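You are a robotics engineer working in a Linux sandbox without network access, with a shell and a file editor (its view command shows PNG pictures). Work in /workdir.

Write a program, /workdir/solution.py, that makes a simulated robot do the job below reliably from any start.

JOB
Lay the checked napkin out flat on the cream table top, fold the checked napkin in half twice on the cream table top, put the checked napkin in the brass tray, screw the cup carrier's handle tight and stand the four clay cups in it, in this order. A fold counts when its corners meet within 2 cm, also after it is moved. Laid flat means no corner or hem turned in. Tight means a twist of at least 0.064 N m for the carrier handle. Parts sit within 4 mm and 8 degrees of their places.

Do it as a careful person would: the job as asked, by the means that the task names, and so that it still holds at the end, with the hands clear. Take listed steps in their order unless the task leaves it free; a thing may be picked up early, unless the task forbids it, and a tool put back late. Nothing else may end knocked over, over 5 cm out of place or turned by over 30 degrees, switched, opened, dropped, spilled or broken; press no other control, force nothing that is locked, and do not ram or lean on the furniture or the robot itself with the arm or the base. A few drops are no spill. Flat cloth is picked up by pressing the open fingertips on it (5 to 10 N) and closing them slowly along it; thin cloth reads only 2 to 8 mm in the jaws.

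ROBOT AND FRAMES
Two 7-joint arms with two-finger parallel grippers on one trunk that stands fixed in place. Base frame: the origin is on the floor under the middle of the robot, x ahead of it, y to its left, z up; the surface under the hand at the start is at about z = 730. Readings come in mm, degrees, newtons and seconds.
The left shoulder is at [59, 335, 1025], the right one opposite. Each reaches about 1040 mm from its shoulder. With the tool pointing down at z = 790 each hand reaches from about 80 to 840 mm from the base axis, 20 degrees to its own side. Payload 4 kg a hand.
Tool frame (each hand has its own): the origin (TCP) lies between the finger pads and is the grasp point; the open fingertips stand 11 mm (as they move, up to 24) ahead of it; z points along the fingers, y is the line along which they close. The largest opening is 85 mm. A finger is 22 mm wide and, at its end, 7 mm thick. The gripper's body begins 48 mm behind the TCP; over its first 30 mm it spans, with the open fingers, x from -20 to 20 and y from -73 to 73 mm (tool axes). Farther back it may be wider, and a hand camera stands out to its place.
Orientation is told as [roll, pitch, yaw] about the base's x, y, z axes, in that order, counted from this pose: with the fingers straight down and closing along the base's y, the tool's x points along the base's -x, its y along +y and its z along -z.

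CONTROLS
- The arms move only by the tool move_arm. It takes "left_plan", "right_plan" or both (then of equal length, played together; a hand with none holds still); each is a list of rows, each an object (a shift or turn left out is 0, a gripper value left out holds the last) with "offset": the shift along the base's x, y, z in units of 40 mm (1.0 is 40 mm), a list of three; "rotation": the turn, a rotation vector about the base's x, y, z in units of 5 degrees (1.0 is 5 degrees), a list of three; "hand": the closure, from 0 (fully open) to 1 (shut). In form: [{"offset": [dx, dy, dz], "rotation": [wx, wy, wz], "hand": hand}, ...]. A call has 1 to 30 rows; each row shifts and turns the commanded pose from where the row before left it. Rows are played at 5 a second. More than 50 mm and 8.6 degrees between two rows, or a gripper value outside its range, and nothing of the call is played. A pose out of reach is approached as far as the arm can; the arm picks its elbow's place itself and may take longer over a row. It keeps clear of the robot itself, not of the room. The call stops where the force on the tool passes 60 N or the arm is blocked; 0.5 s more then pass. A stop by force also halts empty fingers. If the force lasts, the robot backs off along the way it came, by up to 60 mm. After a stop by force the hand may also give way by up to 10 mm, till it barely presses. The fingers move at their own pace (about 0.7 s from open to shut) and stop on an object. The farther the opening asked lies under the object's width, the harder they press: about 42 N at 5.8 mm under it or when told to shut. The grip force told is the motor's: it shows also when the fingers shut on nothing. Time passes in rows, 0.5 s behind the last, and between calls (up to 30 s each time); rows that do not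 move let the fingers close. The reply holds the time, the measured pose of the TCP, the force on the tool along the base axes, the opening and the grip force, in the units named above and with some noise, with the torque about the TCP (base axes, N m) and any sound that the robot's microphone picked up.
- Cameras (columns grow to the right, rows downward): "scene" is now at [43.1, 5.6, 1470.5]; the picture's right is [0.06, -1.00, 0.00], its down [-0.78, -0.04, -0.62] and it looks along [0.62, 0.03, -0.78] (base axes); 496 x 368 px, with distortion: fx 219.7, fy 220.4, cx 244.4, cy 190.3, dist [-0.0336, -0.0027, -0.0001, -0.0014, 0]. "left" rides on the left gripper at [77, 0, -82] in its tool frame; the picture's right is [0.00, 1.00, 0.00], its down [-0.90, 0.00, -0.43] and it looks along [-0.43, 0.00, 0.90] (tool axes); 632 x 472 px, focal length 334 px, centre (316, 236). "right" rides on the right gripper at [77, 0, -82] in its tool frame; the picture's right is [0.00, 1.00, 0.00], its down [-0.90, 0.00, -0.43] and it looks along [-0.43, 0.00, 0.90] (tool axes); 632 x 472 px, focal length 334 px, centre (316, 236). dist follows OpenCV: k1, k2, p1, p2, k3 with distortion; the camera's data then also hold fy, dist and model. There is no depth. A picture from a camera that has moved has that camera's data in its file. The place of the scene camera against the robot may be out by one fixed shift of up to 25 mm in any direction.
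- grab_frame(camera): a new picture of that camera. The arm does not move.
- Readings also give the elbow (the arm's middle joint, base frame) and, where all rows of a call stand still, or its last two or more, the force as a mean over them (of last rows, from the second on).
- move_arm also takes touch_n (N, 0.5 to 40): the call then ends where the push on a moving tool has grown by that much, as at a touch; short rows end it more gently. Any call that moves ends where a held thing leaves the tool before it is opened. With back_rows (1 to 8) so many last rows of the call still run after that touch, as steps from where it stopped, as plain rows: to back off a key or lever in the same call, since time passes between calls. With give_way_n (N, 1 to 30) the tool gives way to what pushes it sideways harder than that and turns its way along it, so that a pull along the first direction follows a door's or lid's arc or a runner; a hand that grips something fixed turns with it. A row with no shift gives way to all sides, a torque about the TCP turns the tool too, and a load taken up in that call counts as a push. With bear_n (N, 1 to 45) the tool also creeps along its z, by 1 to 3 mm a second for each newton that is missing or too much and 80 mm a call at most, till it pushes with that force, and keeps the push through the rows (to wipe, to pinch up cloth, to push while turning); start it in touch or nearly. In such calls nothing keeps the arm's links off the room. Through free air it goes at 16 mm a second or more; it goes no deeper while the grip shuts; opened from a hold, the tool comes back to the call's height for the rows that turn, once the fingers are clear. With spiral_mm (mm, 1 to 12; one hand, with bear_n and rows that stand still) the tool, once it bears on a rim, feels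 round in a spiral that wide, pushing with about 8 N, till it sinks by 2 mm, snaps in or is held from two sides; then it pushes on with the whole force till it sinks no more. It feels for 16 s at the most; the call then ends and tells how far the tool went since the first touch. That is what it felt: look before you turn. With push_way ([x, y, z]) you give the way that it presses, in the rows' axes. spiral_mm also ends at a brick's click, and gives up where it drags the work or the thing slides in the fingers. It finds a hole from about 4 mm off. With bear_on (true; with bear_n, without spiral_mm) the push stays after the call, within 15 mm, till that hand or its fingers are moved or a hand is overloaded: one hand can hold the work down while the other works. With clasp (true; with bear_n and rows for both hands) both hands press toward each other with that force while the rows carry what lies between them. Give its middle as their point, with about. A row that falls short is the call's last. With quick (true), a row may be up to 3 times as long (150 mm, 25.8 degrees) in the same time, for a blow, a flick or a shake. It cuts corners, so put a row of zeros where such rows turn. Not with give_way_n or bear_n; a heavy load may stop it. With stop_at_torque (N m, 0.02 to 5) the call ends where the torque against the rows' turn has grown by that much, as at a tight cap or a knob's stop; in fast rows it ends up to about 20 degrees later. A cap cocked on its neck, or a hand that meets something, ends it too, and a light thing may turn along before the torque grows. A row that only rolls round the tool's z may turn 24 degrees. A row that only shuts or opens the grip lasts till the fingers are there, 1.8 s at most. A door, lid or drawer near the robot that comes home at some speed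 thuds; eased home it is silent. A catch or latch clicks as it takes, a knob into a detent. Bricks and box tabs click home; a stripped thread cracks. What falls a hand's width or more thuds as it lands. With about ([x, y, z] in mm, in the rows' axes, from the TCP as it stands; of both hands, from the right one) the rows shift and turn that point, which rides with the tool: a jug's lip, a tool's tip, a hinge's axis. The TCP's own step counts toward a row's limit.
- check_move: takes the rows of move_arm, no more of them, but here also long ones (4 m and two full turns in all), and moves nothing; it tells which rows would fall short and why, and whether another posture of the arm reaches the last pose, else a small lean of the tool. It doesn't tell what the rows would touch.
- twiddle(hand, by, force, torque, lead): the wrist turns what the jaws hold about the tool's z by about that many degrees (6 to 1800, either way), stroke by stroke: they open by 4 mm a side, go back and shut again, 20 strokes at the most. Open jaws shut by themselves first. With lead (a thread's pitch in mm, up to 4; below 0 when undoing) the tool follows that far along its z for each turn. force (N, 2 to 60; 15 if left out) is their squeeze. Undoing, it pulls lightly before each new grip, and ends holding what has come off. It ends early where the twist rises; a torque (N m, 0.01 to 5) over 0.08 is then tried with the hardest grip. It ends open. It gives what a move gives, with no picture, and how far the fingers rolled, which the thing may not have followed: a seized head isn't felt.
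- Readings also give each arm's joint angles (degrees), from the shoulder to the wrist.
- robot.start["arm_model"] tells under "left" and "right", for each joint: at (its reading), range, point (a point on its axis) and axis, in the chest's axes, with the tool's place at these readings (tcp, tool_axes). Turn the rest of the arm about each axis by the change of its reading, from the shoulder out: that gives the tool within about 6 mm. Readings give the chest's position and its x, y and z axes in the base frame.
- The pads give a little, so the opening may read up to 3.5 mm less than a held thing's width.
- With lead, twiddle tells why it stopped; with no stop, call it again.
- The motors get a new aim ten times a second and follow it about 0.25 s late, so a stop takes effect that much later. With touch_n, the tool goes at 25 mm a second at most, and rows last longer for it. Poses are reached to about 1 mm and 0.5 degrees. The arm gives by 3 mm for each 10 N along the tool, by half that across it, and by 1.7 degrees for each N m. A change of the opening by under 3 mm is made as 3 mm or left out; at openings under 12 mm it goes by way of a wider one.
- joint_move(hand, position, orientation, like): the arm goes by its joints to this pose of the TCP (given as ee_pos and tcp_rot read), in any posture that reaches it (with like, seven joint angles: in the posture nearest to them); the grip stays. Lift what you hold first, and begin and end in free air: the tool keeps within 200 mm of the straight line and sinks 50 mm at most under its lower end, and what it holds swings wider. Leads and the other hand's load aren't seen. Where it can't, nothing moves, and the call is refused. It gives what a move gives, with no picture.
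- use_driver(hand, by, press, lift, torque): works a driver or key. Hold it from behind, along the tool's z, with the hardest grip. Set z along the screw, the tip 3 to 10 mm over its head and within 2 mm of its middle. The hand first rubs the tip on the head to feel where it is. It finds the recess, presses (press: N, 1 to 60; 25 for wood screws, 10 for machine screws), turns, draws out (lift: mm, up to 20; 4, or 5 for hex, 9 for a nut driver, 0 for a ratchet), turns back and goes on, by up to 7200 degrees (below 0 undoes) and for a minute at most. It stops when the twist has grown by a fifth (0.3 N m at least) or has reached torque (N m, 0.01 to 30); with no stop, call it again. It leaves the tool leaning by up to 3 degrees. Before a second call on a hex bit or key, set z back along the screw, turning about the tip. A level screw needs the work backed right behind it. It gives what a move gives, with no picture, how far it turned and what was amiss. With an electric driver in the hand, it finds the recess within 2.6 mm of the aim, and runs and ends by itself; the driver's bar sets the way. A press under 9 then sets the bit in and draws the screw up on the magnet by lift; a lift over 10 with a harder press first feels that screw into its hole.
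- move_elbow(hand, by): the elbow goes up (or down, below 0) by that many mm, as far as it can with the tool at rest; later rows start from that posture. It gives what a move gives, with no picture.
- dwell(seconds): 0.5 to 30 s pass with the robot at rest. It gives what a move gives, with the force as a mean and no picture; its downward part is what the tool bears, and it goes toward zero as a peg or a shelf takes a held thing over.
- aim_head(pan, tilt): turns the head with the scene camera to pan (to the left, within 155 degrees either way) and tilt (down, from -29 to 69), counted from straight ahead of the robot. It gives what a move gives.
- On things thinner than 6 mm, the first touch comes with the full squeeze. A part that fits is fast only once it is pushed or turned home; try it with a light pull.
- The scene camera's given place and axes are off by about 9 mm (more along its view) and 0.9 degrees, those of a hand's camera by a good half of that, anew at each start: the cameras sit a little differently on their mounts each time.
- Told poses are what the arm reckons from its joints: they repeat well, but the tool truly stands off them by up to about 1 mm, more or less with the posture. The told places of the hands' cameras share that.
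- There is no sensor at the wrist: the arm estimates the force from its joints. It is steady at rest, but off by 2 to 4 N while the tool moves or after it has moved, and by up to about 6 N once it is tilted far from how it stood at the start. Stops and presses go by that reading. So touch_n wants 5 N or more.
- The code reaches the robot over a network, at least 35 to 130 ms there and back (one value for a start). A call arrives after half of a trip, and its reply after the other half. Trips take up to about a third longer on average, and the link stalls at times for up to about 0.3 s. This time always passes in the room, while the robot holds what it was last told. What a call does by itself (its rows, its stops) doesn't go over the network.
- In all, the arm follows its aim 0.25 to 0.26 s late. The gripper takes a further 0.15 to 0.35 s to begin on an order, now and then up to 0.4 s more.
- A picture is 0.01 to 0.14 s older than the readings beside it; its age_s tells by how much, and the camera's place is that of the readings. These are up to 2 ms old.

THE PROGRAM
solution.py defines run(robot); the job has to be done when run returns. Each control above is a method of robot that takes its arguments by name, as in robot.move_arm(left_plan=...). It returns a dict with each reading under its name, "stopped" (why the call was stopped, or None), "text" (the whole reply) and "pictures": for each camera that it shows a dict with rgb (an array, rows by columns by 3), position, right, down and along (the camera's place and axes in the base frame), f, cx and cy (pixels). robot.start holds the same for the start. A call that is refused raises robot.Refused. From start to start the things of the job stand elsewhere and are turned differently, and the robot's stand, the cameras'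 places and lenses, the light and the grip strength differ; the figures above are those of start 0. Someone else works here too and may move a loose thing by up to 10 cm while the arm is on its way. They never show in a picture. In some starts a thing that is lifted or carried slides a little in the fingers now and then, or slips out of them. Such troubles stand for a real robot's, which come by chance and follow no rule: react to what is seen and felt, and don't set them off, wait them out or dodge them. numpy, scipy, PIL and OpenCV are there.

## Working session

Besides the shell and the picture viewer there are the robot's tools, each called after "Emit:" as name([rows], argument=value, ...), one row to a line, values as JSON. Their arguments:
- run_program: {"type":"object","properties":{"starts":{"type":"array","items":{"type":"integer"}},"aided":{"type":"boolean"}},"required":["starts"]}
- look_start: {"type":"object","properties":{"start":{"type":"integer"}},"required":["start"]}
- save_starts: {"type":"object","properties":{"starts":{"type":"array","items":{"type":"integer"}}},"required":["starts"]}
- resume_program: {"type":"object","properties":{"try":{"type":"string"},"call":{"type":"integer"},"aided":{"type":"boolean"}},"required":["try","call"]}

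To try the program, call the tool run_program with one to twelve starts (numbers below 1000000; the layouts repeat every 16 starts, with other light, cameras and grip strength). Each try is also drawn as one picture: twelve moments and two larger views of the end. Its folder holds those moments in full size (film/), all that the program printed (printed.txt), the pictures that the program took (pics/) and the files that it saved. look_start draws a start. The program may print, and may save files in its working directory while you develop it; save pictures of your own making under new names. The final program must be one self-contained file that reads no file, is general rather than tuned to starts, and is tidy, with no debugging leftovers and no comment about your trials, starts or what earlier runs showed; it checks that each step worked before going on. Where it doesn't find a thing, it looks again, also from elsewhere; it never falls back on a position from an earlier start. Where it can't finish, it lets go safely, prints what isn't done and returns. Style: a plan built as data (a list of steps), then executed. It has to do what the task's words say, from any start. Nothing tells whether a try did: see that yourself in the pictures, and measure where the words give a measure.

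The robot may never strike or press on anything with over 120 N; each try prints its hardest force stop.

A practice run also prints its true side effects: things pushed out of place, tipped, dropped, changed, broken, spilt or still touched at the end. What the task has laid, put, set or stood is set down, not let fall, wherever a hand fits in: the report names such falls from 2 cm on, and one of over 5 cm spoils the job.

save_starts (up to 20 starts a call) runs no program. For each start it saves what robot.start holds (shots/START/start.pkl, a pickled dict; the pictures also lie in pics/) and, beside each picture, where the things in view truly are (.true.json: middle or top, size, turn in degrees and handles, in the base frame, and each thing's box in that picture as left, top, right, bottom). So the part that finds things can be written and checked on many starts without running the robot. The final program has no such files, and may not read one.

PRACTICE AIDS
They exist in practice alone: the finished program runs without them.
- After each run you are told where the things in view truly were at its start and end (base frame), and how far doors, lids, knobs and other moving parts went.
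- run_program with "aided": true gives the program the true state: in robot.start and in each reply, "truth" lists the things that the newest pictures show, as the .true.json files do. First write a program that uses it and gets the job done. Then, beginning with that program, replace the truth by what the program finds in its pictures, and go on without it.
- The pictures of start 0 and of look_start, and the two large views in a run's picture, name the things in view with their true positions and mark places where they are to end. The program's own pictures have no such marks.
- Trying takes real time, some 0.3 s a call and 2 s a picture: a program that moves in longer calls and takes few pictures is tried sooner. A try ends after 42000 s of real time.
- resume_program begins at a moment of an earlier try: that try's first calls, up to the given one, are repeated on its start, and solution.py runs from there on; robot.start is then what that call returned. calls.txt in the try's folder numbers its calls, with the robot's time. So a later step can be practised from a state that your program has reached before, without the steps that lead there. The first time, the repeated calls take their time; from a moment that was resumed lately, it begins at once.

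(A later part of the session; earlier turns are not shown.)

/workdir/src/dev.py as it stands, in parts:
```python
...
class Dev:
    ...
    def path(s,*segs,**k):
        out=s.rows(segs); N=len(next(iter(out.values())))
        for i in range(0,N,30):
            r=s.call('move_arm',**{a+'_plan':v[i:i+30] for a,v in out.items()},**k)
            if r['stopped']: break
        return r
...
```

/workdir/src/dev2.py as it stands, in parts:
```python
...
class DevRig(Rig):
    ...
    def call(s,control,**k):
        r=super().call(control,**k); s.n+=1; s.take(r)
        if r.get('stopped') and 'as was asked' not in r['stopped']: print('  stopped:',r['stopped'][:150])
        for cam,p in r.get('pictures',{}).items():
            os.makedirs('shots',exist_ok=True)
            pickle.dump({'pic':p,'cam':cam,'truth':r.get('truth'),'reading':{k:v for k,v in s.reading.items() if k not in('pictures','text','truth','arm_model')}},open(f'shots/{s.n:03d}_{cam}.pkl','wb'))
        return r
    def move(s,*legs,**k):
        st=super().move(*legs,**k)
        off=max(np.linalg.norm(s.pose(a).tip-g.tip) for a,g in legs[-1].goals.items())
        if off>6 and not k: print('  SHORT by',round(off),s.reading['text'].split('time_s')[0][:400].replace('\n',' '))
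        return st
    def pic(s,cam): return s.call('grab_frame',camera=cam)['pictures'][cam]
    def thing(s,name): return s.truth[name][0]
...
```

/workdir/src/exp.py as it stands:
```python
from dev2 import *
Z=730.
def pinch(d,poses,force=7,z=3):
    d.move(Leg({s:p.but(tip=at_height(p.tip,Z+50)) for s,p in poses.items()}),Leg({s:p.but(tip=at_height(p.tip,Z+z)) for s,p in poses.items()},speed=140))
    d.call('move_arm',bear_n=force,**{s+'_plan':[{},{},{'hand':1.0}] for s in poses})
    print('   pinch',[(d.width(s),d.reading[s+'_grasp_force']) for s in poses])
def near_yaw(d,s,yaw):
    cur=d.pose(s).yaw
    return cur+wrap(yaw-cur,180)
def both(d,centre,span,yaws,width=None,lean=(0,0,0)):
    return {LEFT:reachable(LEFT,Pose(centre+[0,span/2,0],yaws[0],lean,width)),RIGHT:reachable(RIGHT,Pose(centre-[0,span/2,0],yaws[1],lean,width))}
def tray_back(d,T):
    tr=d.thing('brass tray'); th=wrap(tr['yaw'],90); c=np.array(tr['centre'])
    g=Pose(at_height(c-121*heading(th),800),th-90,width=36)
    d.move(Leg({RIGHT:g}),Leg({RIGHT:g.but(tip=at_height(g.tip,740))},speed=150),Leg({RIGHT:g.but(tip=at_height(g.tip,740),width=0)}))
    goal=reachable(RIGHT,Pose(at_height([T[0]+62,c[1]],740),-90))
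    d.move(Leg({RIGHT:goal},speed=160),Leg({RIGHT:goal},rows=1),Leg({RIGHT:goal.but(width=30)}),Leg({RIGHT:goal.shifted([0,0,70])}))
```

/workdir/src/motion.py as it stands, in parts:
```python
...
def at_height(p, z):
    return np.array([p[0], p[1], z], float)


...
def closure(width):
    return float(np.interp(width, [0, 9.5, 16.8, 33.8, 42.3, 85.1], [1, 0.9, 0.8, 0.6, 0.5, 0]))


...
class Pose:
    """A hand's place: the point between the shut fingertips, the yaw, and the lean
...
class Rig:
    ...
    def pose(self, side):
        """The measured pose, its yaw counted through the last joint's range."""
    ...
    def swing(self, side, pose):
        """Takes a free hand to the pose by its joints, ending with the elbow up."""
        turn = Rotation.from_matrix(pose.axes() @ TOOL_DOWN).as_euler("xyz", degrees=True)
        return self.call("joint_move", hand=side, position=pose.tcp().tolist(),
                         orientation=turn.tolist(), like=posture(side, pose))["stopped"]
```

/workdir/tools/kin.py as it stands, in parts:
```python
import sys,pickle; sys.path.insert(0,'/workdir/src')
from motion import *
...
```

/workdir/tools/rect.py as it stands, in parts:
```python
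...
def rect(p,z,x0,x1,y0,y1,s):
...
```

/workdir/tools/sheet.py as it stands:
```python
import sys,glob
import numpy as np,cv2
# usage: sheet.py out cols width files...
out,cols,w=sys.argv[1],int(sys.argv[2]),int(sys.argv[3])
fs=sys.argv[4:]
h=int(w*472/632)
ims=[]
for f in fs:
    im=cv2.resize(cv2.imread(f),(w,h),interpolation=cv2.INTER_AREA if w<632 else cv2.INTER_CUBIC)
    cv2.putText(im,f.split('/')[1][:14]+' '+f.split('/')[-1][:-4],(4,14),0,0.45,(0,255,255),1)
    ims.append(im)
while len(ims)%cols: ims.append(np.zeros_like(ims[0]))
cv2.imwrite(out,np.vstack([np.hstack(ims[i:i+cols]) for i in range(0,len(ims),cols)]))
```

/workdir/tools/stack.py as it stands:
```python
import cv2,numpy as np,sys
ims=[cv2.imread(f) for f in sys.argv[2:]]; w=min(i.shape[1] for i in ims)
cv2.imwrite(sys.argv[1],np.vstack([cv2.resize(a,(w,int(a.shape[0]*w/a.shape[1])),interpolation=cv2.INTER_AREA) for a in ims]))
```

Emit:
resume_program(try="015_start3", call=60, aided=true)

```text
start 3: the program ran to its end; ended at 181 s after 21 calls; force stops 0; side effects: none; picture: runs/018_start3/film.png
truly, at the start (base frame, mm): checked napkin middle [605.0, -3.0, 746.0], its own corners [[613.0, 113.0, 732.0], [589.0, 2.0, 730.0], [608.0, -122.0, 731.0], [643.0, 27.0, 730.0]], 17% lying open; cream table top top [670.0, 10.0, 730.0], turned -90.0 degrees; tea tray top [634.0, -299.0, 734.0], turned -104.0 degrees; cup carrier middle [458.0, 289.0, 753.0], turned -83.0 degrees; clay tea cup middle [569.0, 437.0, 762.0], turned 108.0 degrees; clay tea cup middle [604.0, 310.0, 762.0], turned 124.0 degrees; clay tea cup middle [685.0, 416.0, 762.0], turned -91.0 degrees; clay tea cup middle [702.0, 338.0, 762.0], turned -90.0 degrees; carrier handle middle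 [686.0, 210.0, 793.0], turned -114.0 degrees; brass tray middle [634.0, -299.0, 741.0], turned -104.0 degrees; carrier leaflet middle [862.0, 238.0, 863.0], turned -93.0 degrees
truly, at the end (base frame, mm): checked napkin middle [646.0, -305.0, 738.0], its own corners [[539.0, -350.0, 736.0], [551.0, -360.0, 757.0], [541.0, -356.0, 740.0], [551.0, -360.0, 737.0]], 25% lying open; cream table top top [670.0, 10.0, 730.0], turned -90.0 degrees; tea tray top [636.0, -299.0, 734.0], turned -105.0 degrees; cup carrier middle [458.0, 289.0, 753.0], turned -83.0 degrees; clay tea cup middle [569.0, 437.0, 762.0], turned 108.0 degrees; clay tea cup middle [604.0, 310.0, 762.0], turned 124.0 degrees; clay tea cup middle [685.0, 416.0, 762.0], turned -91.0 degrees; clay tea cup middle [702.0, 338.0, 762.0], turned -90.0 degrees; carrier handle middle [686.0, 210.0, 793.0], turned -114.0 degrees; brass tray middle [636.0, -299.0, 741.0], turned -105.0 degrees; carrier leaflet middle [862.0, 238.0, 863.0], turned -93.0 degrees; microwave door middle [628.0, -704.0, 1051.0], turned to 0.0 degrees (shut 0.0, open 100.0)
truly, parts that move: microwave door turns from 0 (shut) to 100 (open) degrees: 0 at the start, 0 to 0 on the way, 0 at the end; microwave turntable turns from 0 (shut) to 90 (open) degrees: 0 at the start, 0 to 0 on the way, 0 at the end
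   pinch [(2.5, 32.1), (2.5, 31.6)]
[3] t=138.8 rt=28 pinched: L[550,0,732] y270 l0 w2.5 F[-1,0,8] j3=31 ey=62 R[550,-141,732] y90 l0 w2.5 F[-1,2,6] j3=30 ey=-128 nap[[700,-153,748],[400,-155,744],[395,-154,731],[698,-152,737]] 0.45
[6] t=141.9 rt=65 hang: L[376,32,895] y270 l0 w2.5 F[0,-1,1] j3=39 ey=144 R[375,-112,894] y90 l0 w2.5 F[0,2,0] j3=39 ey=-191 nap[[402,-123,747],[352,-116,745],[369,-116,732],[387,-121,745]] 0.05
[9] t=149.7 rt=117 fold2: L[540,210,1030] y270 l0 w22.4 F[0,0,1] j3=39 ey=214 R[500,-80,1028] y90 l0 w85.1 F[0,1,0] j3=38 ey=-169 nap[[471,-130,736],[460,-118,751],[451,-116,733],[465,-121,731]] 0.25
   pinch [(6.7, 13.9), (7.6, 9.6)]
[15] t=167.4 rt=235 pinched: L[608,33,733] y270 l0 w6.7 F[-1,-1,7] j3=31 ey=86 R[608,-108,733] y90 l0 w7.6 F[0,1,7] j3=30 ey=-120 nap[[484,-130,736],[475,-119,751],[465,-116,733],[480,-121,731]] 0.22
[18] t=172.6 rt=288 hang: L[482,-188,890] y256 l0 w6.4 F[0,0,1] j3=29 ey=25 R[448,-325,890] y76 l0 w7.3 F[-1,0,-1] j3=44 ey=-243 nap[[456,-335,732],[423,-330,756],[442,-337,743],[446,-338,751]] 0.06
[21] t=181.2 rt=351 tray: L[539,210,1030] y256 l0 w22.1 F[0,0,1] j3=34 ey=226 R[499,-280,1030] y76 l0 w85.1 F[1,1,0] j3=44 ey=-241 nap[[539,-350,736],[551,-360,757],[541,-356,740],[551,-360,737]] 0.25
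```

```bash
cd /workdir && R=runs/018_start3; ls $R/shots | tr '\n' ' '; python3 tools/rect.py viz/b.png 1.6 $(ls $R/shots/*right.pkl | sed -n '1p;$p'); python3 tools/sheet.py viz/a.png 3 500 $(ls $R/pics/*.png | tail -4 | head -3); python3 tools/stack.py viz/a.png viz/a.png viz/b.png
```

```text
001_scene.pkl 006_scene.pkl 009_right.pkl 014_left.pkl 015_right.pkl 018_scene.pkl 021_right.pkl 
```

View /workdir/viz/a.png

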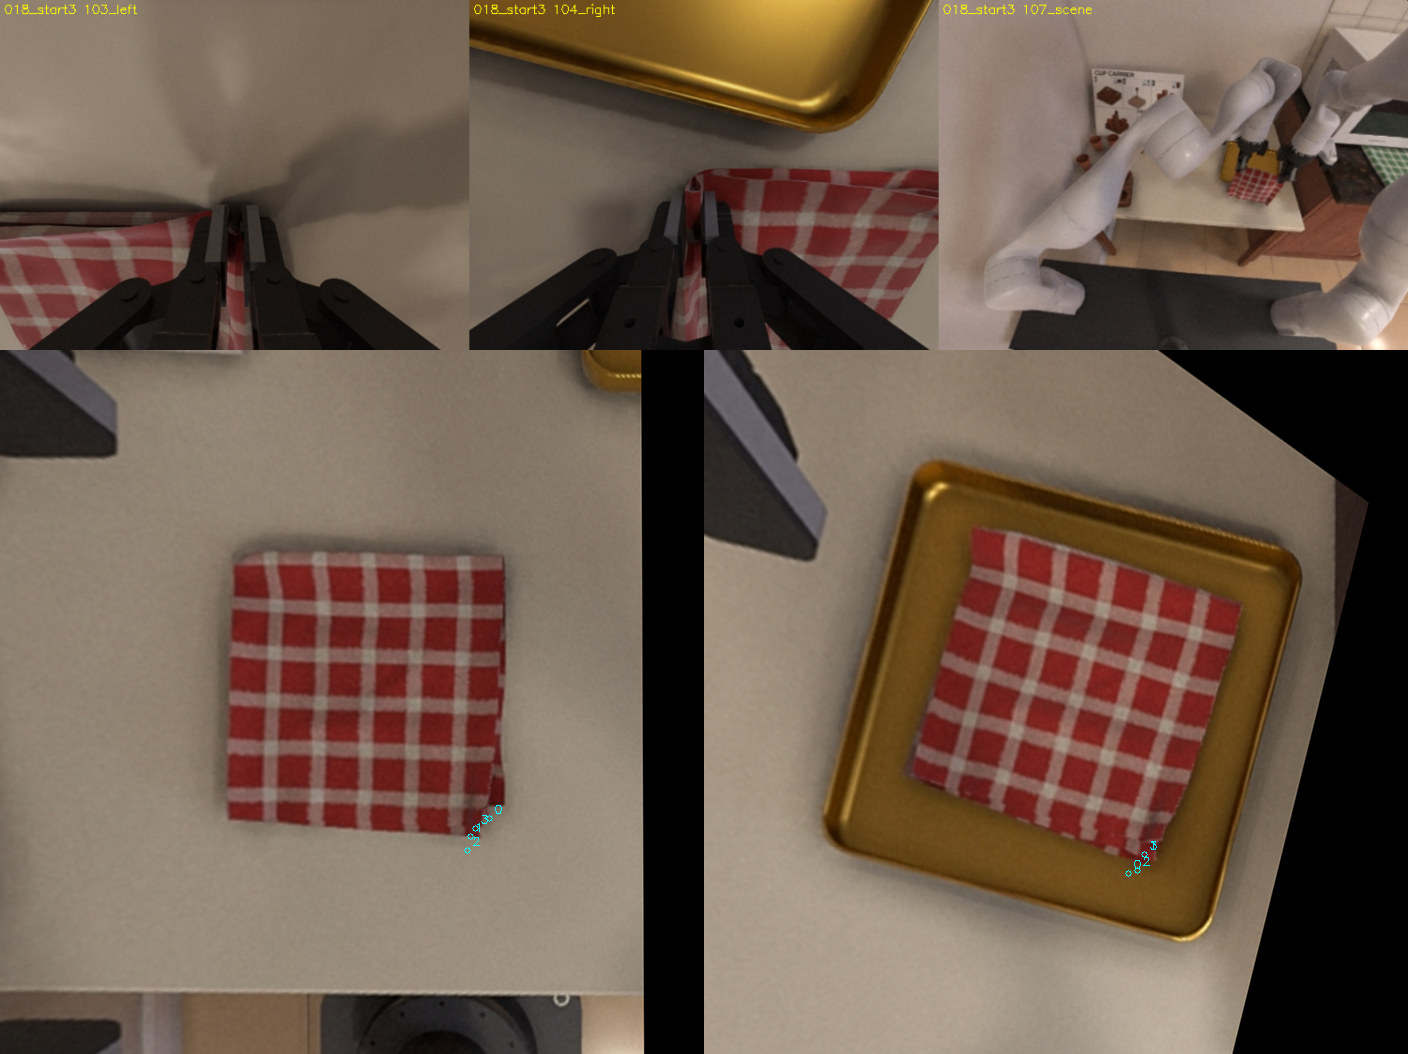

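```bash
cd /workdir
cat > solution.py <<'E'
import sys; sys.path.insert(0,'/workdir/src')
from exp import *
def run(robot):
    d=DevRig(robot); d.pic('scene')
    for k,v in d.truth.items():
        if 'carrier' in k or 'cup' in k: print(v)
    def st(tag):
        r=d.reading; print(tag,'t',r['time_s'],np.round(d.pose(LEFT).tip,1).tolist(),round(d.pose(LEFT).yaw),r['left_width'],r['left_grasp_force'],r['left_wrist_force'],r['left_wrist_torque'],r['text'].split('time_s')[0][:400].replace('\n',' '))
        h=d.thing('carrier handle'); c=d.thing('cup carrier'); print('     ',{k:v for k,v in h.items() if k not in('name','box')},c['centre'],c['yaw'])
    h=np.array(d.thing('carrier handle')['centre']); c=np.array(d.thing('cup carrier')['centre'])
    d.move(Leg({RIGHT:Pose(np.array([450,-250,1000.]),180)}))
    d.swing(LEFT,Pose(np.array([600,250,1000.]),180)); d.pic(LEFT)
    d.move(Leg({LEFT:Pose(at_height(c-[40,0,0],860),180,width=85)})); d.pic(LEFT)
    d.move(Leg({LEFT:Pose(at_height(h-[40,0,0],910),180,width=85)})); d.pic(LEFT)
    d.move(Leg({LEFT:Pose(at_height(h,880),180,width=50)}),Leg({LEFT:Pose(at_height(h,830),180)},speed=120)); d.pic(LEFT)
    d.call('move_arm',left_plan=[{'hand':1.0}]); st('grip'); d.pic(LEFT)
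    d.move(Leg({LEFT:Pose(at_height(h,920),180)}),Leg({LEFT:Pose(at_height(c,920),180)}),Leg({LEFT:Pose(at_height(c,882),180)},speed=100)); d.pic(LEFT); st('over')
    d.move(Leg({LEFT:Pose(at_height(c,855),180)},speed=25),touch_n=5); st('touch'); d.pic(LEFT)
E
tail -2 runs/018_start3/calls.txt
```

```text
80 181.2 s move_arm
81 181.3 s grab_frame
```

Emit:
resume_program(try="018_start3", call=81, aided=true)

```text
start 3: the program ran to its end; ended at 200 s after 16 calls; force stops 0; side effects: tea handle is still touched; picture: runs/019_start3/film.png
truly, at the start (base frame, mm): checked napkin middle [605.0, -3.0, 746.0], its own corners [[613.0, 113.0, 732.0], [589.0, 2.0, 730.0], [608.0, -122.0, 731.0], [643.0, 27.0, 730.0]], 17% lying open; cream table top top [670.0, 10.0, 730.0], turned -90.0 degrees; tea tray top [634.0, -299.0, 734.0], turned -104.0 degrees; cup carrier middle [458.0, 289.0, 753.0], turned -83.0 degrees; clay tea cup middle [569.0, 437.0, 762.0], turned 108.0 degrees; clay tea cup middle [604.0, 310.0, 762.0], turned 124.0 degrees; clay tea cup middle [685.0, 416.0, 762.0], turned -91.0 degrees; clay tea cup middle [702.0, 338.0, 762.0], turned -90.0 degrees; carrier handle middle [686.0, 210.0, 793.0], turned -114.0 degrees; brass tray middle [634.0, -299.0, 741.0], turned -104.0 degrees; carrier leaflet middle [862.0, 238.0, 863.0], turned -93.0 degrees
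truly, at the end (base frame, mm): checked napkin middle [646.0, -305.0, 738.0], its own corners [[539.0, -350.0, 736.0], [551.0, -360.0, 757.0], [541.0, -356.0, 740.0], [551.0, -360.0, 737.0]], 25% lying open; cream table top top [670.0, 10.0, 730.0], turned -90.0 degrees; tea tray top [636.0, -299.0, 734.0], turned -105.0 degrees; cup carrier middle [458.0, 288.0, 753.0], turned -84.0 degrees; clay tea cup middle [569.0, 437.0, 762.0], turned 108.0 degrees; clay tea cup middle [604.0, 310.0, 762.0], turned 124.0 degrees; clay tea cup middle [702.0, 338.0, 762.0], turned -90.0 degrees; carrier handle middle [458.0, 288.0, 831.0], turned -114.0 degrees; brass tray middle [636.0, -299.0, 741.0], turned -105.0 degrees; carrier leaflet middle [862.0, 238.0, 863.0], turned -93.0 degrees
truly, parts that move: microwave door turns from 0 (shut) to 100 (open) degrees: 0 at the start, 0 to 0 on the way, 0 at the end; microwave turntable turns from 0 (shut) to 90 (open) degrees: 0 at the start, 0 to 0 on the way, 0 at the end
[{'name': 'cup carrier', 'centre': [458.0, 289.0, 753.0], 'size': [160.0, 160.0, 46.0], 'yaw': -83.0, 'tilt': 0, 'foot_top_z': [730.0, 776.0]}]
[{'name': 'clay tea cup', 'centre': [569.0, 437.0, 762.0], 'size': [57.0, 57.0, 64.0], 'yaw': 108.0, 'tilt': 0, 'foot_top_z': [730.0, 794.0]}, {'name': 'clay tea cup', 'centre': [604.0, 310.0, 762.0], 'size': [57.0, 57.0, 64.0], 'yaw': 124.0, 'tilt': 0, 'foot_top_z': [730.0, 794.0]}, {'name': 'clay tea cup', 'centre': [685.0, 416.0, 762.0], 'size': [57.0, 57.0, 64.0], 'yaw': -91.0, 'tilt': 0, 'foot_top_z': [730.0, 794.0]}, {'name': 'clay tea cup', 'centre': [702.0, 338.0, 762.0], 'size': [57.0, 57.0, 64.0], 'yaw': -90.0, 'tilt': 0, 'foot_top_z': [730.0, 794.0]}]
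[{'name': 'carrier handle', 'centre': [686.0, 210.0, 793.0], 'size': [27.0, 27.0, 127.0], 'yaw': -114.0, 'tilt': 0, 'foot_top_z': [730.0, 857.0]}]
[{'name': 'carrier leaflet', 'centre': [862.0, 238.0, 863.0], 'size': [420.0, 193.0, 265.0], 'yaw': -93.0, 'tilt': 0, 'foot_top_z': [730.0, 995.0]}]
grip t 195.6 [686.1, 210.2, 829.3] 180 26.9 31.3 [0.0, 0.3, 1.9] [-0.05, 0.06, 0.16] 
      {'centre': [686.0, 210.0, 794.0], 'size': [27.0, 27.0, 127.0], 'yaw': -114.0, 'tilt': 0, 'foot_top_z': [730.0, 857.0]} [458.0, 289.0, 753.0] -83.0
over t 198.5 [457.8, 289.4, 881.7] 180 26.9 31.8 [-0.2, -0.1, 0.8] [0.08, 0.05, 0.14] 
      {'centre': [457.0, 289.0, 846.0], 'size': [27.0, 27.0, 127.0], 'yaw': -114.0, 'tilt': 1, 'foot_top_z': [782.0, 910.0]} [458.0, 289.0, 753.0] -83.0
touch t 200.2 [458.4, 288.1, 866.5] 180 26.9 31.3 [0.8, 0.0, 2.2] [0.2, 0.05, 0.12] 
      {'centre': [458.0, 288.0, 831.0], 'size': [27.0, 27.0, 127.0], 'yaw': -114.0, 'tilt': 0, 'foot_top_z': [767.0, 894.0]} [458.0, 288.0, 753.0] -84.0
```

```bash
cd /workdir && python3 tools/sheet.py viz/a.png 3 632 $(ls runs/019_start3/pics/*left.png | tail -7 | sed -n '1,3p;5,7p')
```

```text
(no output)
```

View /workdir/viz/a.png

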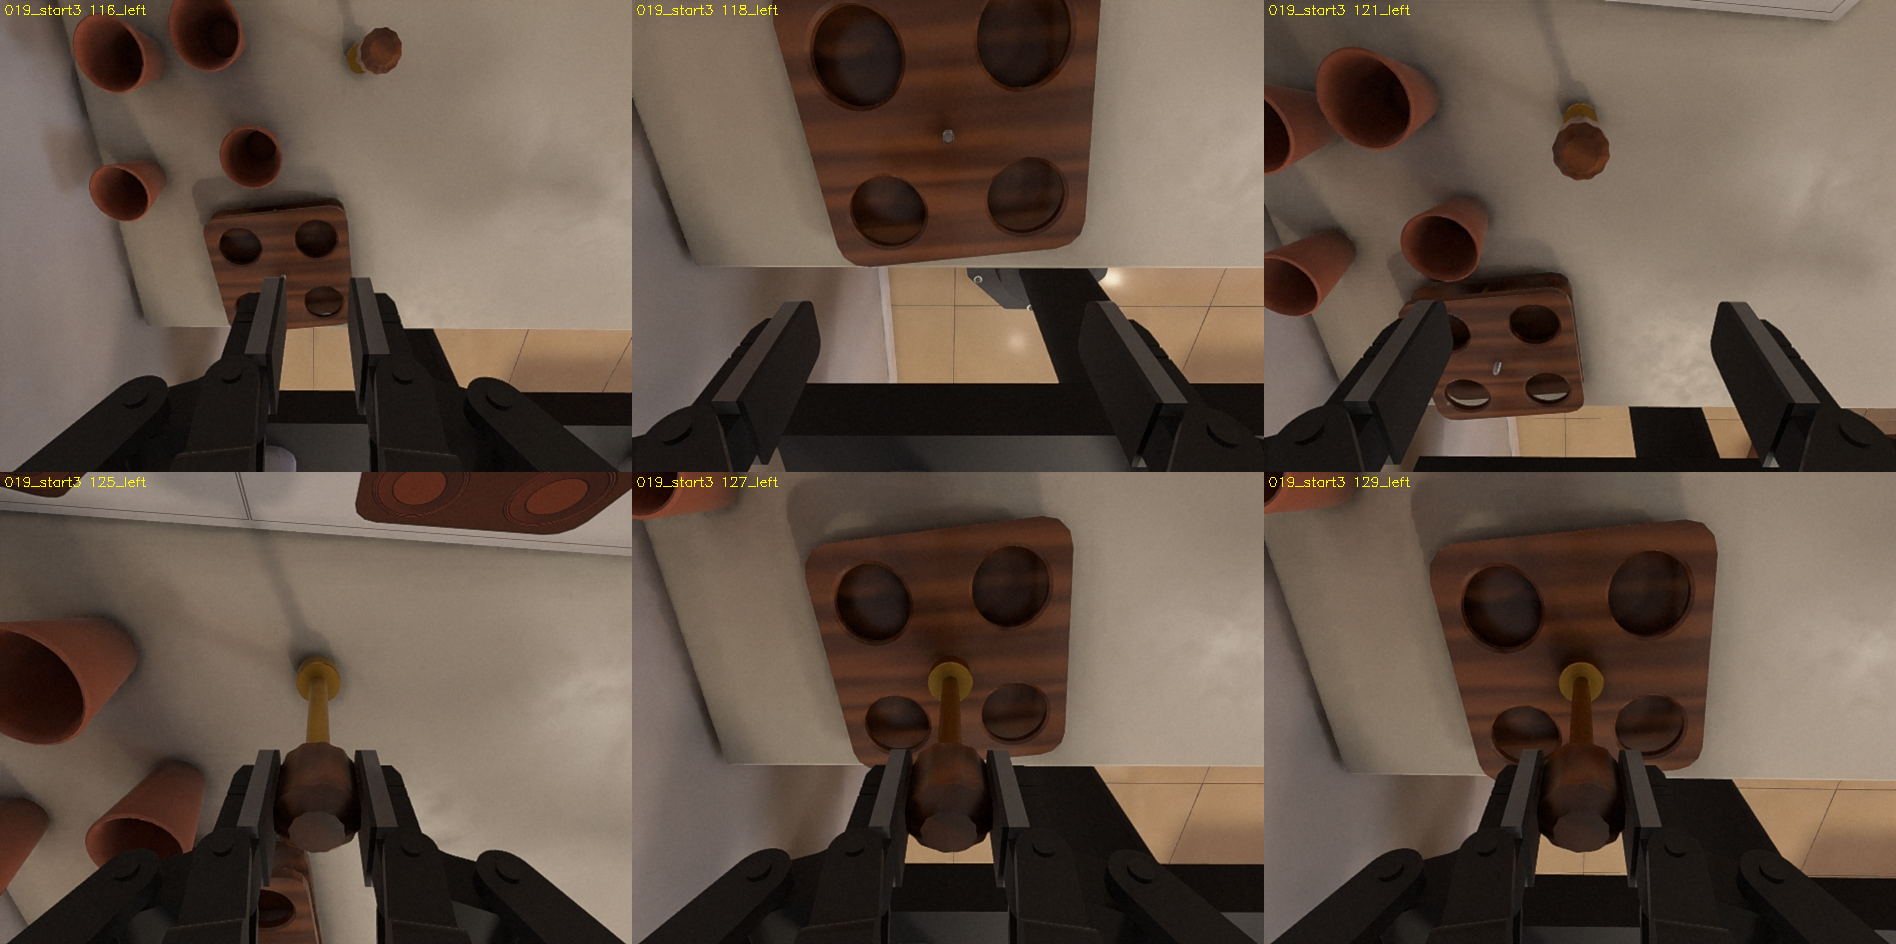

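```bash
cd /workdir
python3 - <<'E'
import sys,pickle,glob,numpy as np,cv2
sys.path.insert(0,'tools'); from rect import rect
fs=sorted(glob.glob('runs/019_start3/shots/*left.pkl')); print(fs)
p=pickle.load(open(fs[1],'rb'))['pic']
a=rect(p,761,358,558,189,389,4)
p2=pickle.load(open('shots/3/start.pkl','rb'))['pictures']['left']
b=cv2.resize(np.array(pickle.load(open('runs/018_start3/shots/001_scene.pkl','rb'))['pic']['rgb'])[60:160,150:270,::-1],(960,800),interpolation=cv2.INTER_CUBIC)
cv2.imwrite('viz/a.png',np.hstack([a,b]))
E
cat > solution.py <<'E'
import sys; sys.path.insert(0,'/workdir/src')
from exp import *
def run(robot):
    d=DevRig(robot); d.pic('scene')
    def st(tag):
        r=d.reading; print(tag,'t',r['time_s'],np.round(d.pose(LEFT).tip,1).tolist(),round(d.pose(LEFT).yaw),r['left_width'],r['left_grasp_force'],r['left_wrist_force'],r['left_wrist_torque'],'ey',r['left_elbow'][1],'j3',r['left_joint angles'][2],r['stopped'])
    def tr():
        h=d.thing('carrier handle'); c=d.thing('cup carrier'); print('     ',{k:v for k,v in h.items() if k not in('name','box','size')},c['centre'],c['yaw'])
    r=d.call('twiddle',hand=LEFT,by=1800,force=15,torque=0.12,lead=1.0); print([l for l in r['text'].split('\n') if not l.startswith(('left_','right_','chest','head'))][:12]); st('tw'); d.pic(LEFT); tr()
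E
tail -1 runs/019_start3/calls.txt
```

```text
['runs/019_start3/shots/004_left.pkl', 'runs/019_start3/shots/006_left.pkl', 'runs/019_start3/shots/008_left.pkl', 'runs/019_start3/shots/010_left.pkl', 'runs/019_start3/shots/012_left.pkl', 'runs/019_start3/shots/014_left.pkl', 'runs/019_start3/shots/016_left.pkl']
97 200.3 s grab_frame
```

Emit:
resume_program(try="019_start3", call=97, aided=true)

```text
start 3: the program ran to its end; ended at 209 s after 3 calls; force stops 0; side effects: tea handle is still touched; picture: runs/020_start3/film.png
truly, at the start (base frame, mm): checked napkin middle [605.0, -3.0, 746.0], its own corners [[613.0, 113.0, 732.0], [589.0, 2.0, 730.0], [608.0, -122.0, 731.0], [643.0, 27.0, 730.0]], 17% lying open; cream table top top [670.0, 10.0, 730.0], turned -90.0 degrees; tea tray top [634.0, -299.0, 734.0], turned -104.0 degrees; cup carrier middle [458.0, 289.0, 753.0], turned -83.0 degrees; clay tea cup middle [569.0, 437.0, 762.0], turned 108.0 degrees; clay tea cup middle [604.0, 310.0, 762.0], turned 124.0 degrees; clay tea cup middle [685.0, 416.0, 762.0], turned -91.0 degrees; clay tea cup middle [702.0, 338.0, 762.0], turned -90.0 degrees; carrier handle middle [686.0, 210.0, 793.0], turned -114.0 degrees; brass tray middle [634.0, -299.0, 741.0], turned -104.0 degrees; carrier leaflet middle [862.0, 238.0, 863.0], turned -93.0 degrees
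truly, at the end (base frame, mm): checked napkin middle [646.0, -305.0, 738.0], its own corners [[539.0, -350.0, 736.0], [551.0, -360.0, 757.0], [541.0, -356.0, 740.0], [551.0, -360.0, 737.0]], 25% lying open; cream table top top [670.0, 10.0, 730.0], turned -90.0 degrees; tea tray top [636.0, -299.0, 734.0], turned -105.0 degrees; cup carrier middle [461.0, 285.0, 758.0], turned -100.0 degrees; clay tea cup middle [569.0, 437.0, 762.0], turned 108.0 degrees; clay tea cup middle [604.0, 310.0, 762.0], turned 124.0 degrees; clay tea cup middle [685.0, 416.0, 762.0], turned -91.0 degrees; clay tea cup middle [702.0, 338.0, 762.0], turned -90.0 degrees; carrier handle middle [459.0, 283.0, 835.0], turned 52.0 degrees; brass tray middle [636.0, -299.0, 741.0], turned -105.0 degrees; carrier leaflet middle [862.0, 238.0, 863.0], turned -93.0 degrees
truly, parts that move: microwave door turns from 0 (shut) to 100 (open) degrees: 0 at the start, 0 to 0 on the way, 0 at the end
  stopped: the arm was blocked (upper arm on something outside); the commanded pose is now the measured one
['time_s: 209.1', 'the left upper arm leant on something, up to 81 N', 'hardest press of base, trunk or arm so far: 79 N', 'stops so far: 1', 'stopped: the arm was blocked (upper arm on something outside); the commanded pose is now the measured one', 'fingers rolled: 193.0', 'strokes: 2']
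tw t 209.1 [459.2, 283.2, 871.2] -14 26.9 31.1 [-0.1, -0.3, -4.2] [-0.02, 0.03, 0.15] ey 437.1 j3 -50.4 the arm was blocked (upper arm on something outside); the commanded pose is now the measured one
      {'centre': [459.0, 283.0, 835.0], 'yaw': 52.0, 'tilt': 2, 'foot_top_z': [771.0, 899.0]} [461.0, 285.0, 758.0] -100.0
```

View /workdir/viz/a.png

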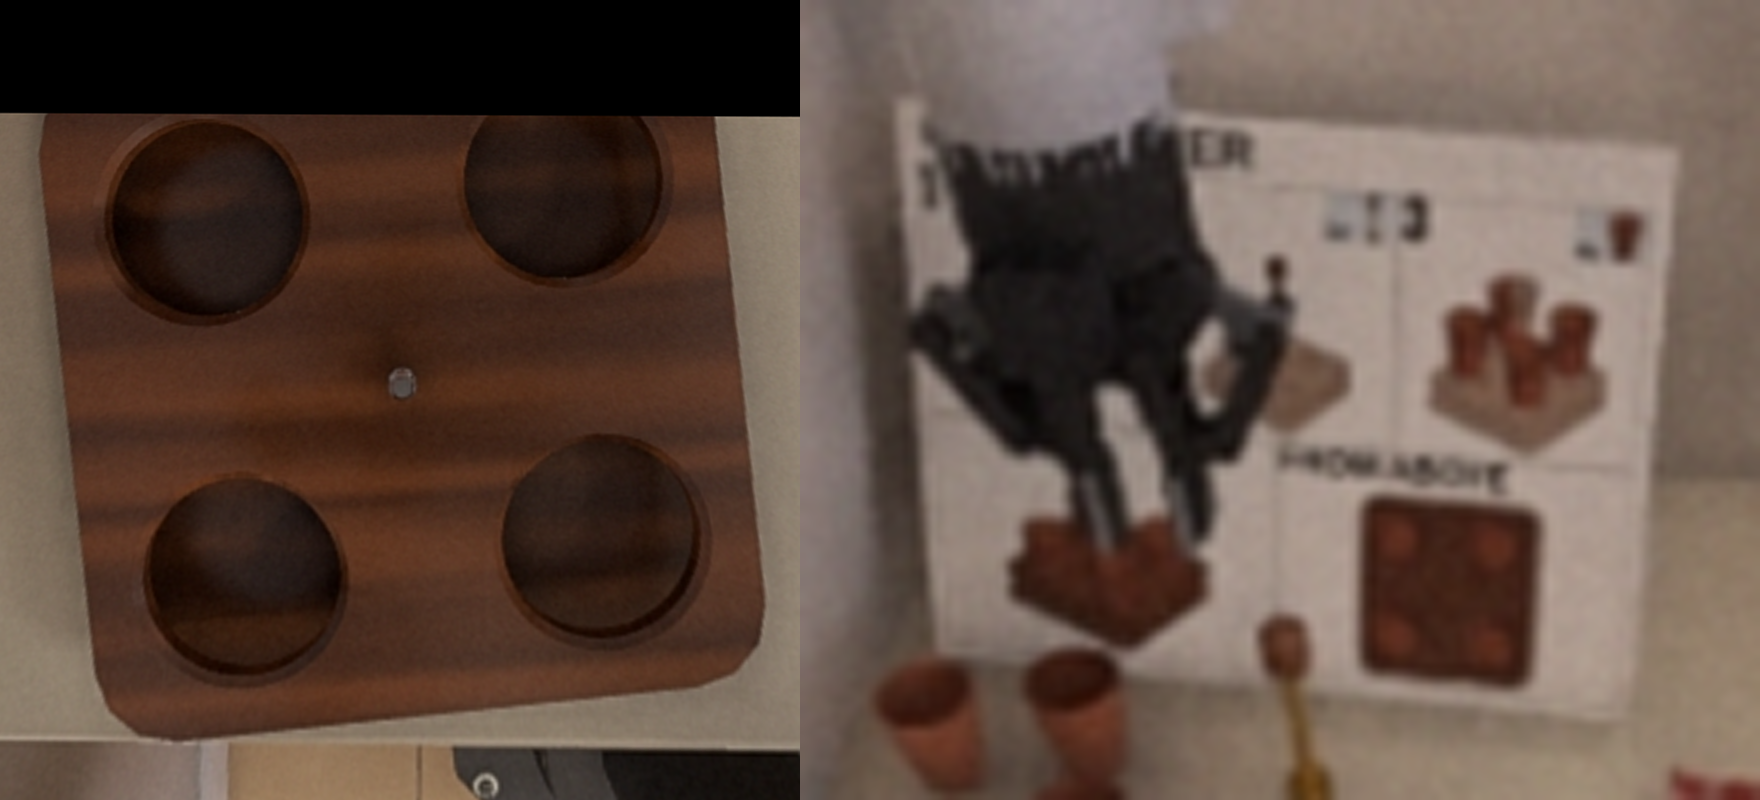

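```bash
cd /workdir
python3 - <<'E'
import pickle,json,glob,numpy as np
for s in range(16):
    T={}
    for f in glob.glob(f'shots/{s}/pics/*.true.json'):
        j=json.load(open(f)); j=j if isinstance(j,list) else j.get('things',j)
        for t in j:
            c=t.get('centre') or t.get('top')
            T[(t['name'],round(c[0]),round(c[1]))]=t
    tb=[t for k,t in T.items() if k[0]=='cream table top'][0]['top']
    def rel(n): return [(k[1]-int(tb[0]),k[2]-int(tb[1]))+((int((t['yaw']+45)%90-45),) if n in('cup carrier','brass tray','carrier leaflet') else ()) for k,t in T.items() if k[0]==n]
    print(s,(int(tb[0]),int(tb[1])),'car',*rel('cup carrier'),'h',*rel('carrier handle'),'cups',*rel('clay tea cup'),'tray',*rel('brass tray'),'lf',*rel('carrier leaflet'),'nap',*rel('checked napkin'))
E
```

```text
0 (720, 10) car (-213, 369, 4) h (19, 279) cups (-71, 358) (-105, 220) (-2, 142) (21, 385) tray (-56, -320, -6) lf nap (15, -24)
1 (670, 10) car (-205, 374, 6) h (4, 151) cups (-55, 255) (-59, 395) (40, 432) (45, 265) tray (-115, -299, 9) lf nap (6, -60)
2 (670, 110) car (-192, 226, -16) h (-44, 141) cups (-39, 416) (-161, 410) (48, 401) (14, 257) tray (-25, -303, -4) lf (196, 250, 1) nap (-84, -24)
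3 (670, 10) car (-212, 279, 7) h (16, 200) cups (-101, 427) (-66, 300) (15, 406) (32, 328) tray (-36, -309, -14) lf (192, 228, -3) nap (-65, -13)
4 (620, 10) car (-214, 239, -6) h (63, 262) cups (-60, 417) (-33, 187) (-45, 313) (49, 382) tray (-102, -339, 0) lf (199, 240, 0) nap (-70, -15)
5 (670, 10) car (-198, 268, -4) h (63, 240) cups (-94, 426) (-59, 345) (46, 360) (-57, 151) tray (-117, -315, -7) lf (202, 215, 0) nap (-79, 16)
6 (620, 60) car (-164, 199, 6) h (-32, 289) cups (-87, 379) (22, 195) (-249, 367) (39, 304) tray (-76, -321, -3) lf (192, 214, 3) nap (-20, 0)
7 (570, 60) car (-211, 287, -25) h (40, 210) cups (8, 402) (-57, 324) (-38, 205) (-118, 442) tray (-85, -320, -4) lf (188, 235, -5) nap (-8, 14)
8 (620, 110) car (-204, 337, -17) h (-46, 236) cups (41, 294) (-59, 308) (25, 148) (39, 402) tray (-28, -289, 3) lf (197, 231, -1) nap (29, 16)
9 (620, 10) car (-181, 359, -1) h (-59, 199) cups (36, 188) (-223, 119) (2, 411) (-24, 291) tray (-36, -320, -2) lf (199, 240, 0) nap (-57, -17)
10 (720, 110) car (-200, 337, 6) h (-34, 266) cups (-53, 350) (-82, 167) (-29, 434) (48, 321) tray (-46, -294, -5) lf nap (-6, -2)
11 (670, 10) car (-209, 308, -3) h (22, 220) cups (-67, 357) (-143, 116) (21, 401) (-62, 228) tray (-84, -295, -4) lf (204, 250, -1) nap (-95, -51)
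12 (670, 10) car (-216, 334, 2) h (-45, 255) cups (-72, 377) (-179, 117) (32, 410) (26, 303) tray (-140, -302, -3) lf nap (-35, -56)
13 (670, 10) car (-232, 315, 30) h (42, 245) cups (-67, 341) (-37, 256) (20, 403) (-37, 153) tray (-144, -315, -6) lf (199, 230, 1) nap (-40, -36)
14 (720, 110) car (-192, 284, -19) h (-61, 177) cups (-42, 413) (20, 177) (42, 431) (8, 316) tray (-122, -309, 2) lf nap (-30, -51)
15 (670, 60) car (-225, 326, -5) h (34, 265) cups (-53, 406) (-55, 306) (45, 437) (-72, 192) tray (-47, -317, -8) lf (201, 226, 0) nap (12, -22)
```

```bash
cd /workdir
cat > solution.py <<'E'
import sys; sys.path.insert(0,'/workdir/src')
from exp import *
def run(robot):
    d=DevRig(robot); d.pic('scene')
    def st(tag):
        r=d.reading; h=d.thing('carrier handle'); c=d.thing('cup carrier')
        print(tag,r['time_s'],np.round(d.pose(LEFT).tip,1).tolist(),round(d.pose(LEFT).yaw),r['left_width'],'Fz',r['left_wrist_force'][2],'Tz',r['left_wrist_torque'][2],'ey',r['left_elbow'][1],'j3',r['left_joint angles'][2],(r['stopped'] or '')[:70],'|h',h['yaw'],h['foot_top_z'][0],'c',c['centre'][:2],c['yaw'])
    roll=lambda a,n:[{'rotation':[0,0,a/5]}]*n
    z=lambda a:[{'offset':[0,0,a/40]}]
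    d.call('move_arm',left_plan=[{'hand':closure(38)}]+roll(22.5,2)); st('back')
    stops=0
    for k in range(16):
        d.call('move_arm',left_plan=[{'hand':1.}]+z(-2.))
        r=d.call('move_arm',left_plan=roll(-24,6),stop_at_torque=.12); d.pic(LEFT); st('turn')
        stops+=bool(r['stopped'])
        back=225-d.pose(LEFT).yaw
        d.call('move_arm',left_plan=[{'hand':closure(38)}]+z(1.5)+roll(back/np.ceil(back/24),int(np.ceil(back/24))))
        if k<2 or r['stopped']: st('back')
        if stops>1 or abs(d.thing('cup carrier')['yaw']+84)>25: break
E
```

```text
(no output)
```

Emit:
resume_program(try="019_start3", call=97, aided=true)

```text
start 3: the program ran to its end; ended at 215 s after 10 calls; force stops 0; side effects: none; picture: runs/021_start3/film.png
truly, at the start (base frame, mm): checked napkin middle [605.0, -3.0, 746.0], its own corners [[613.0, 113.0, 732.0], [589.0, 2.0, 730.0], [608.0, -122.0, 731.0], [643.0, 27.0, 730.0]], 17% lying open; cream table top top [670.0, 10.0, 730.0], turned -90.0 degrees; tea tray top [634.0, -299.0, 734.0], turned -104.0 degrees; cup carrier middle [458.0, 289.0, 753.0], turned -83.0 degrees; clay tea cup middle [569.0, 437.0, 762.0], turned 108.0 degrees; clay tea cup middle [604.0, 310.0, 762.0], turned 124.0 degrees; clay tea cup middle [685.0, 416.0, 762.0], turned -91.0 degrees; clay tea cup middle [702.0, 338.0, 762.0], turned -90.0 degrees; carrier handle middle [686.0, 210.0, 793.0], turned -114.0 degrees; brass tray middle [634.0, -299.0, 741.0], turned -104.0 degrees; carrier leaflet middle [862.0, 238.0, 863.0], turned -93.0 degrees
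truly, at the end (base frame, mm): checked napkin middle [646.0, -305.0, 738.0], its own corners [[539.0, -350.0, 736.0], [551.0, -360.0, 757.0], [541.0, -356.0, 740.0], [551.0, -360.0, 737.0]], 25% lying open; cream table top top [670.0, 10.0, 730.0], turned -90.0 degrees; tea tray top [636.0, -299.0, 734.0], turned -105.0 degrees; cup carrier middle [461.0, 284.0, 753.0], turned -90.0 degrees; clay tea cup middle [569.0, 437.0, 762.0], turned 108.0 degrees; clay tea cup middle [604.0, 310.0, 762.0], turned 124.0 degrees; clay tea cup middle [702.0, 338.0, 762.0], turned -90.0 degrees; carrier handle middle [461.0, 284.0, 830.0], turned 104.0 degrees; brass tray middle [636.0, -299.0, 741.0], turned -105.0 degrees; carrier leaflet middle [862.0, 238.0, 863.0], turned -93.0 degrees
back 202.1 [458.4, 288.5, 866.4] 225 38.9 Fz 1.6 Tz 0.08 ey 238.8 j3 35.5  |h -114.0 767.0 c [458.0, 288.0] -84.0
  stopped: stopped in row 6 (left hand): the arm was blocked (upper arm on something outside); the commanded pose is now the measured one
turn 207.3 [460.0, 281.5, 871.2] 107 26.9 Fz -4.1 Tz 0.11 ey 426.0 j3 -47.7 stopped in row 6 (left hand): the arm was blocked (upper arm on someth |h 128.0 772.0 c [461.0, 285.0] -89.0
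back 210.6 [458.7, 281.5, 873.2] 225 38.9 Fz 0.5 Tz -0.01 ey 218.1 j3 40.6  |h 124.0 767.0 c [461.0, 284.0] -90.0
  stopped: stopped in row 2 (left hand): the torque grew by the amount asked; the commanded pose is now the measured one
turn 213.1 [457.7, 282.5, 873.3] 204 26.9 Fz 1.6 Tz 0.12 ey 257.0 j3 25.1 stopped in row 2 (left hand): the torque grew by the amount asked; the |h 104.0 767.0 c [461.0, 284.0] -90.0
back 214.8 [457.6, 281.5, 875.0] 225 38.1 Fz 0.4 Tz 0.04 ey 213.9 j3 42.3  |h 104.0 767.0 c [461.0, 284.0] -90.0
```

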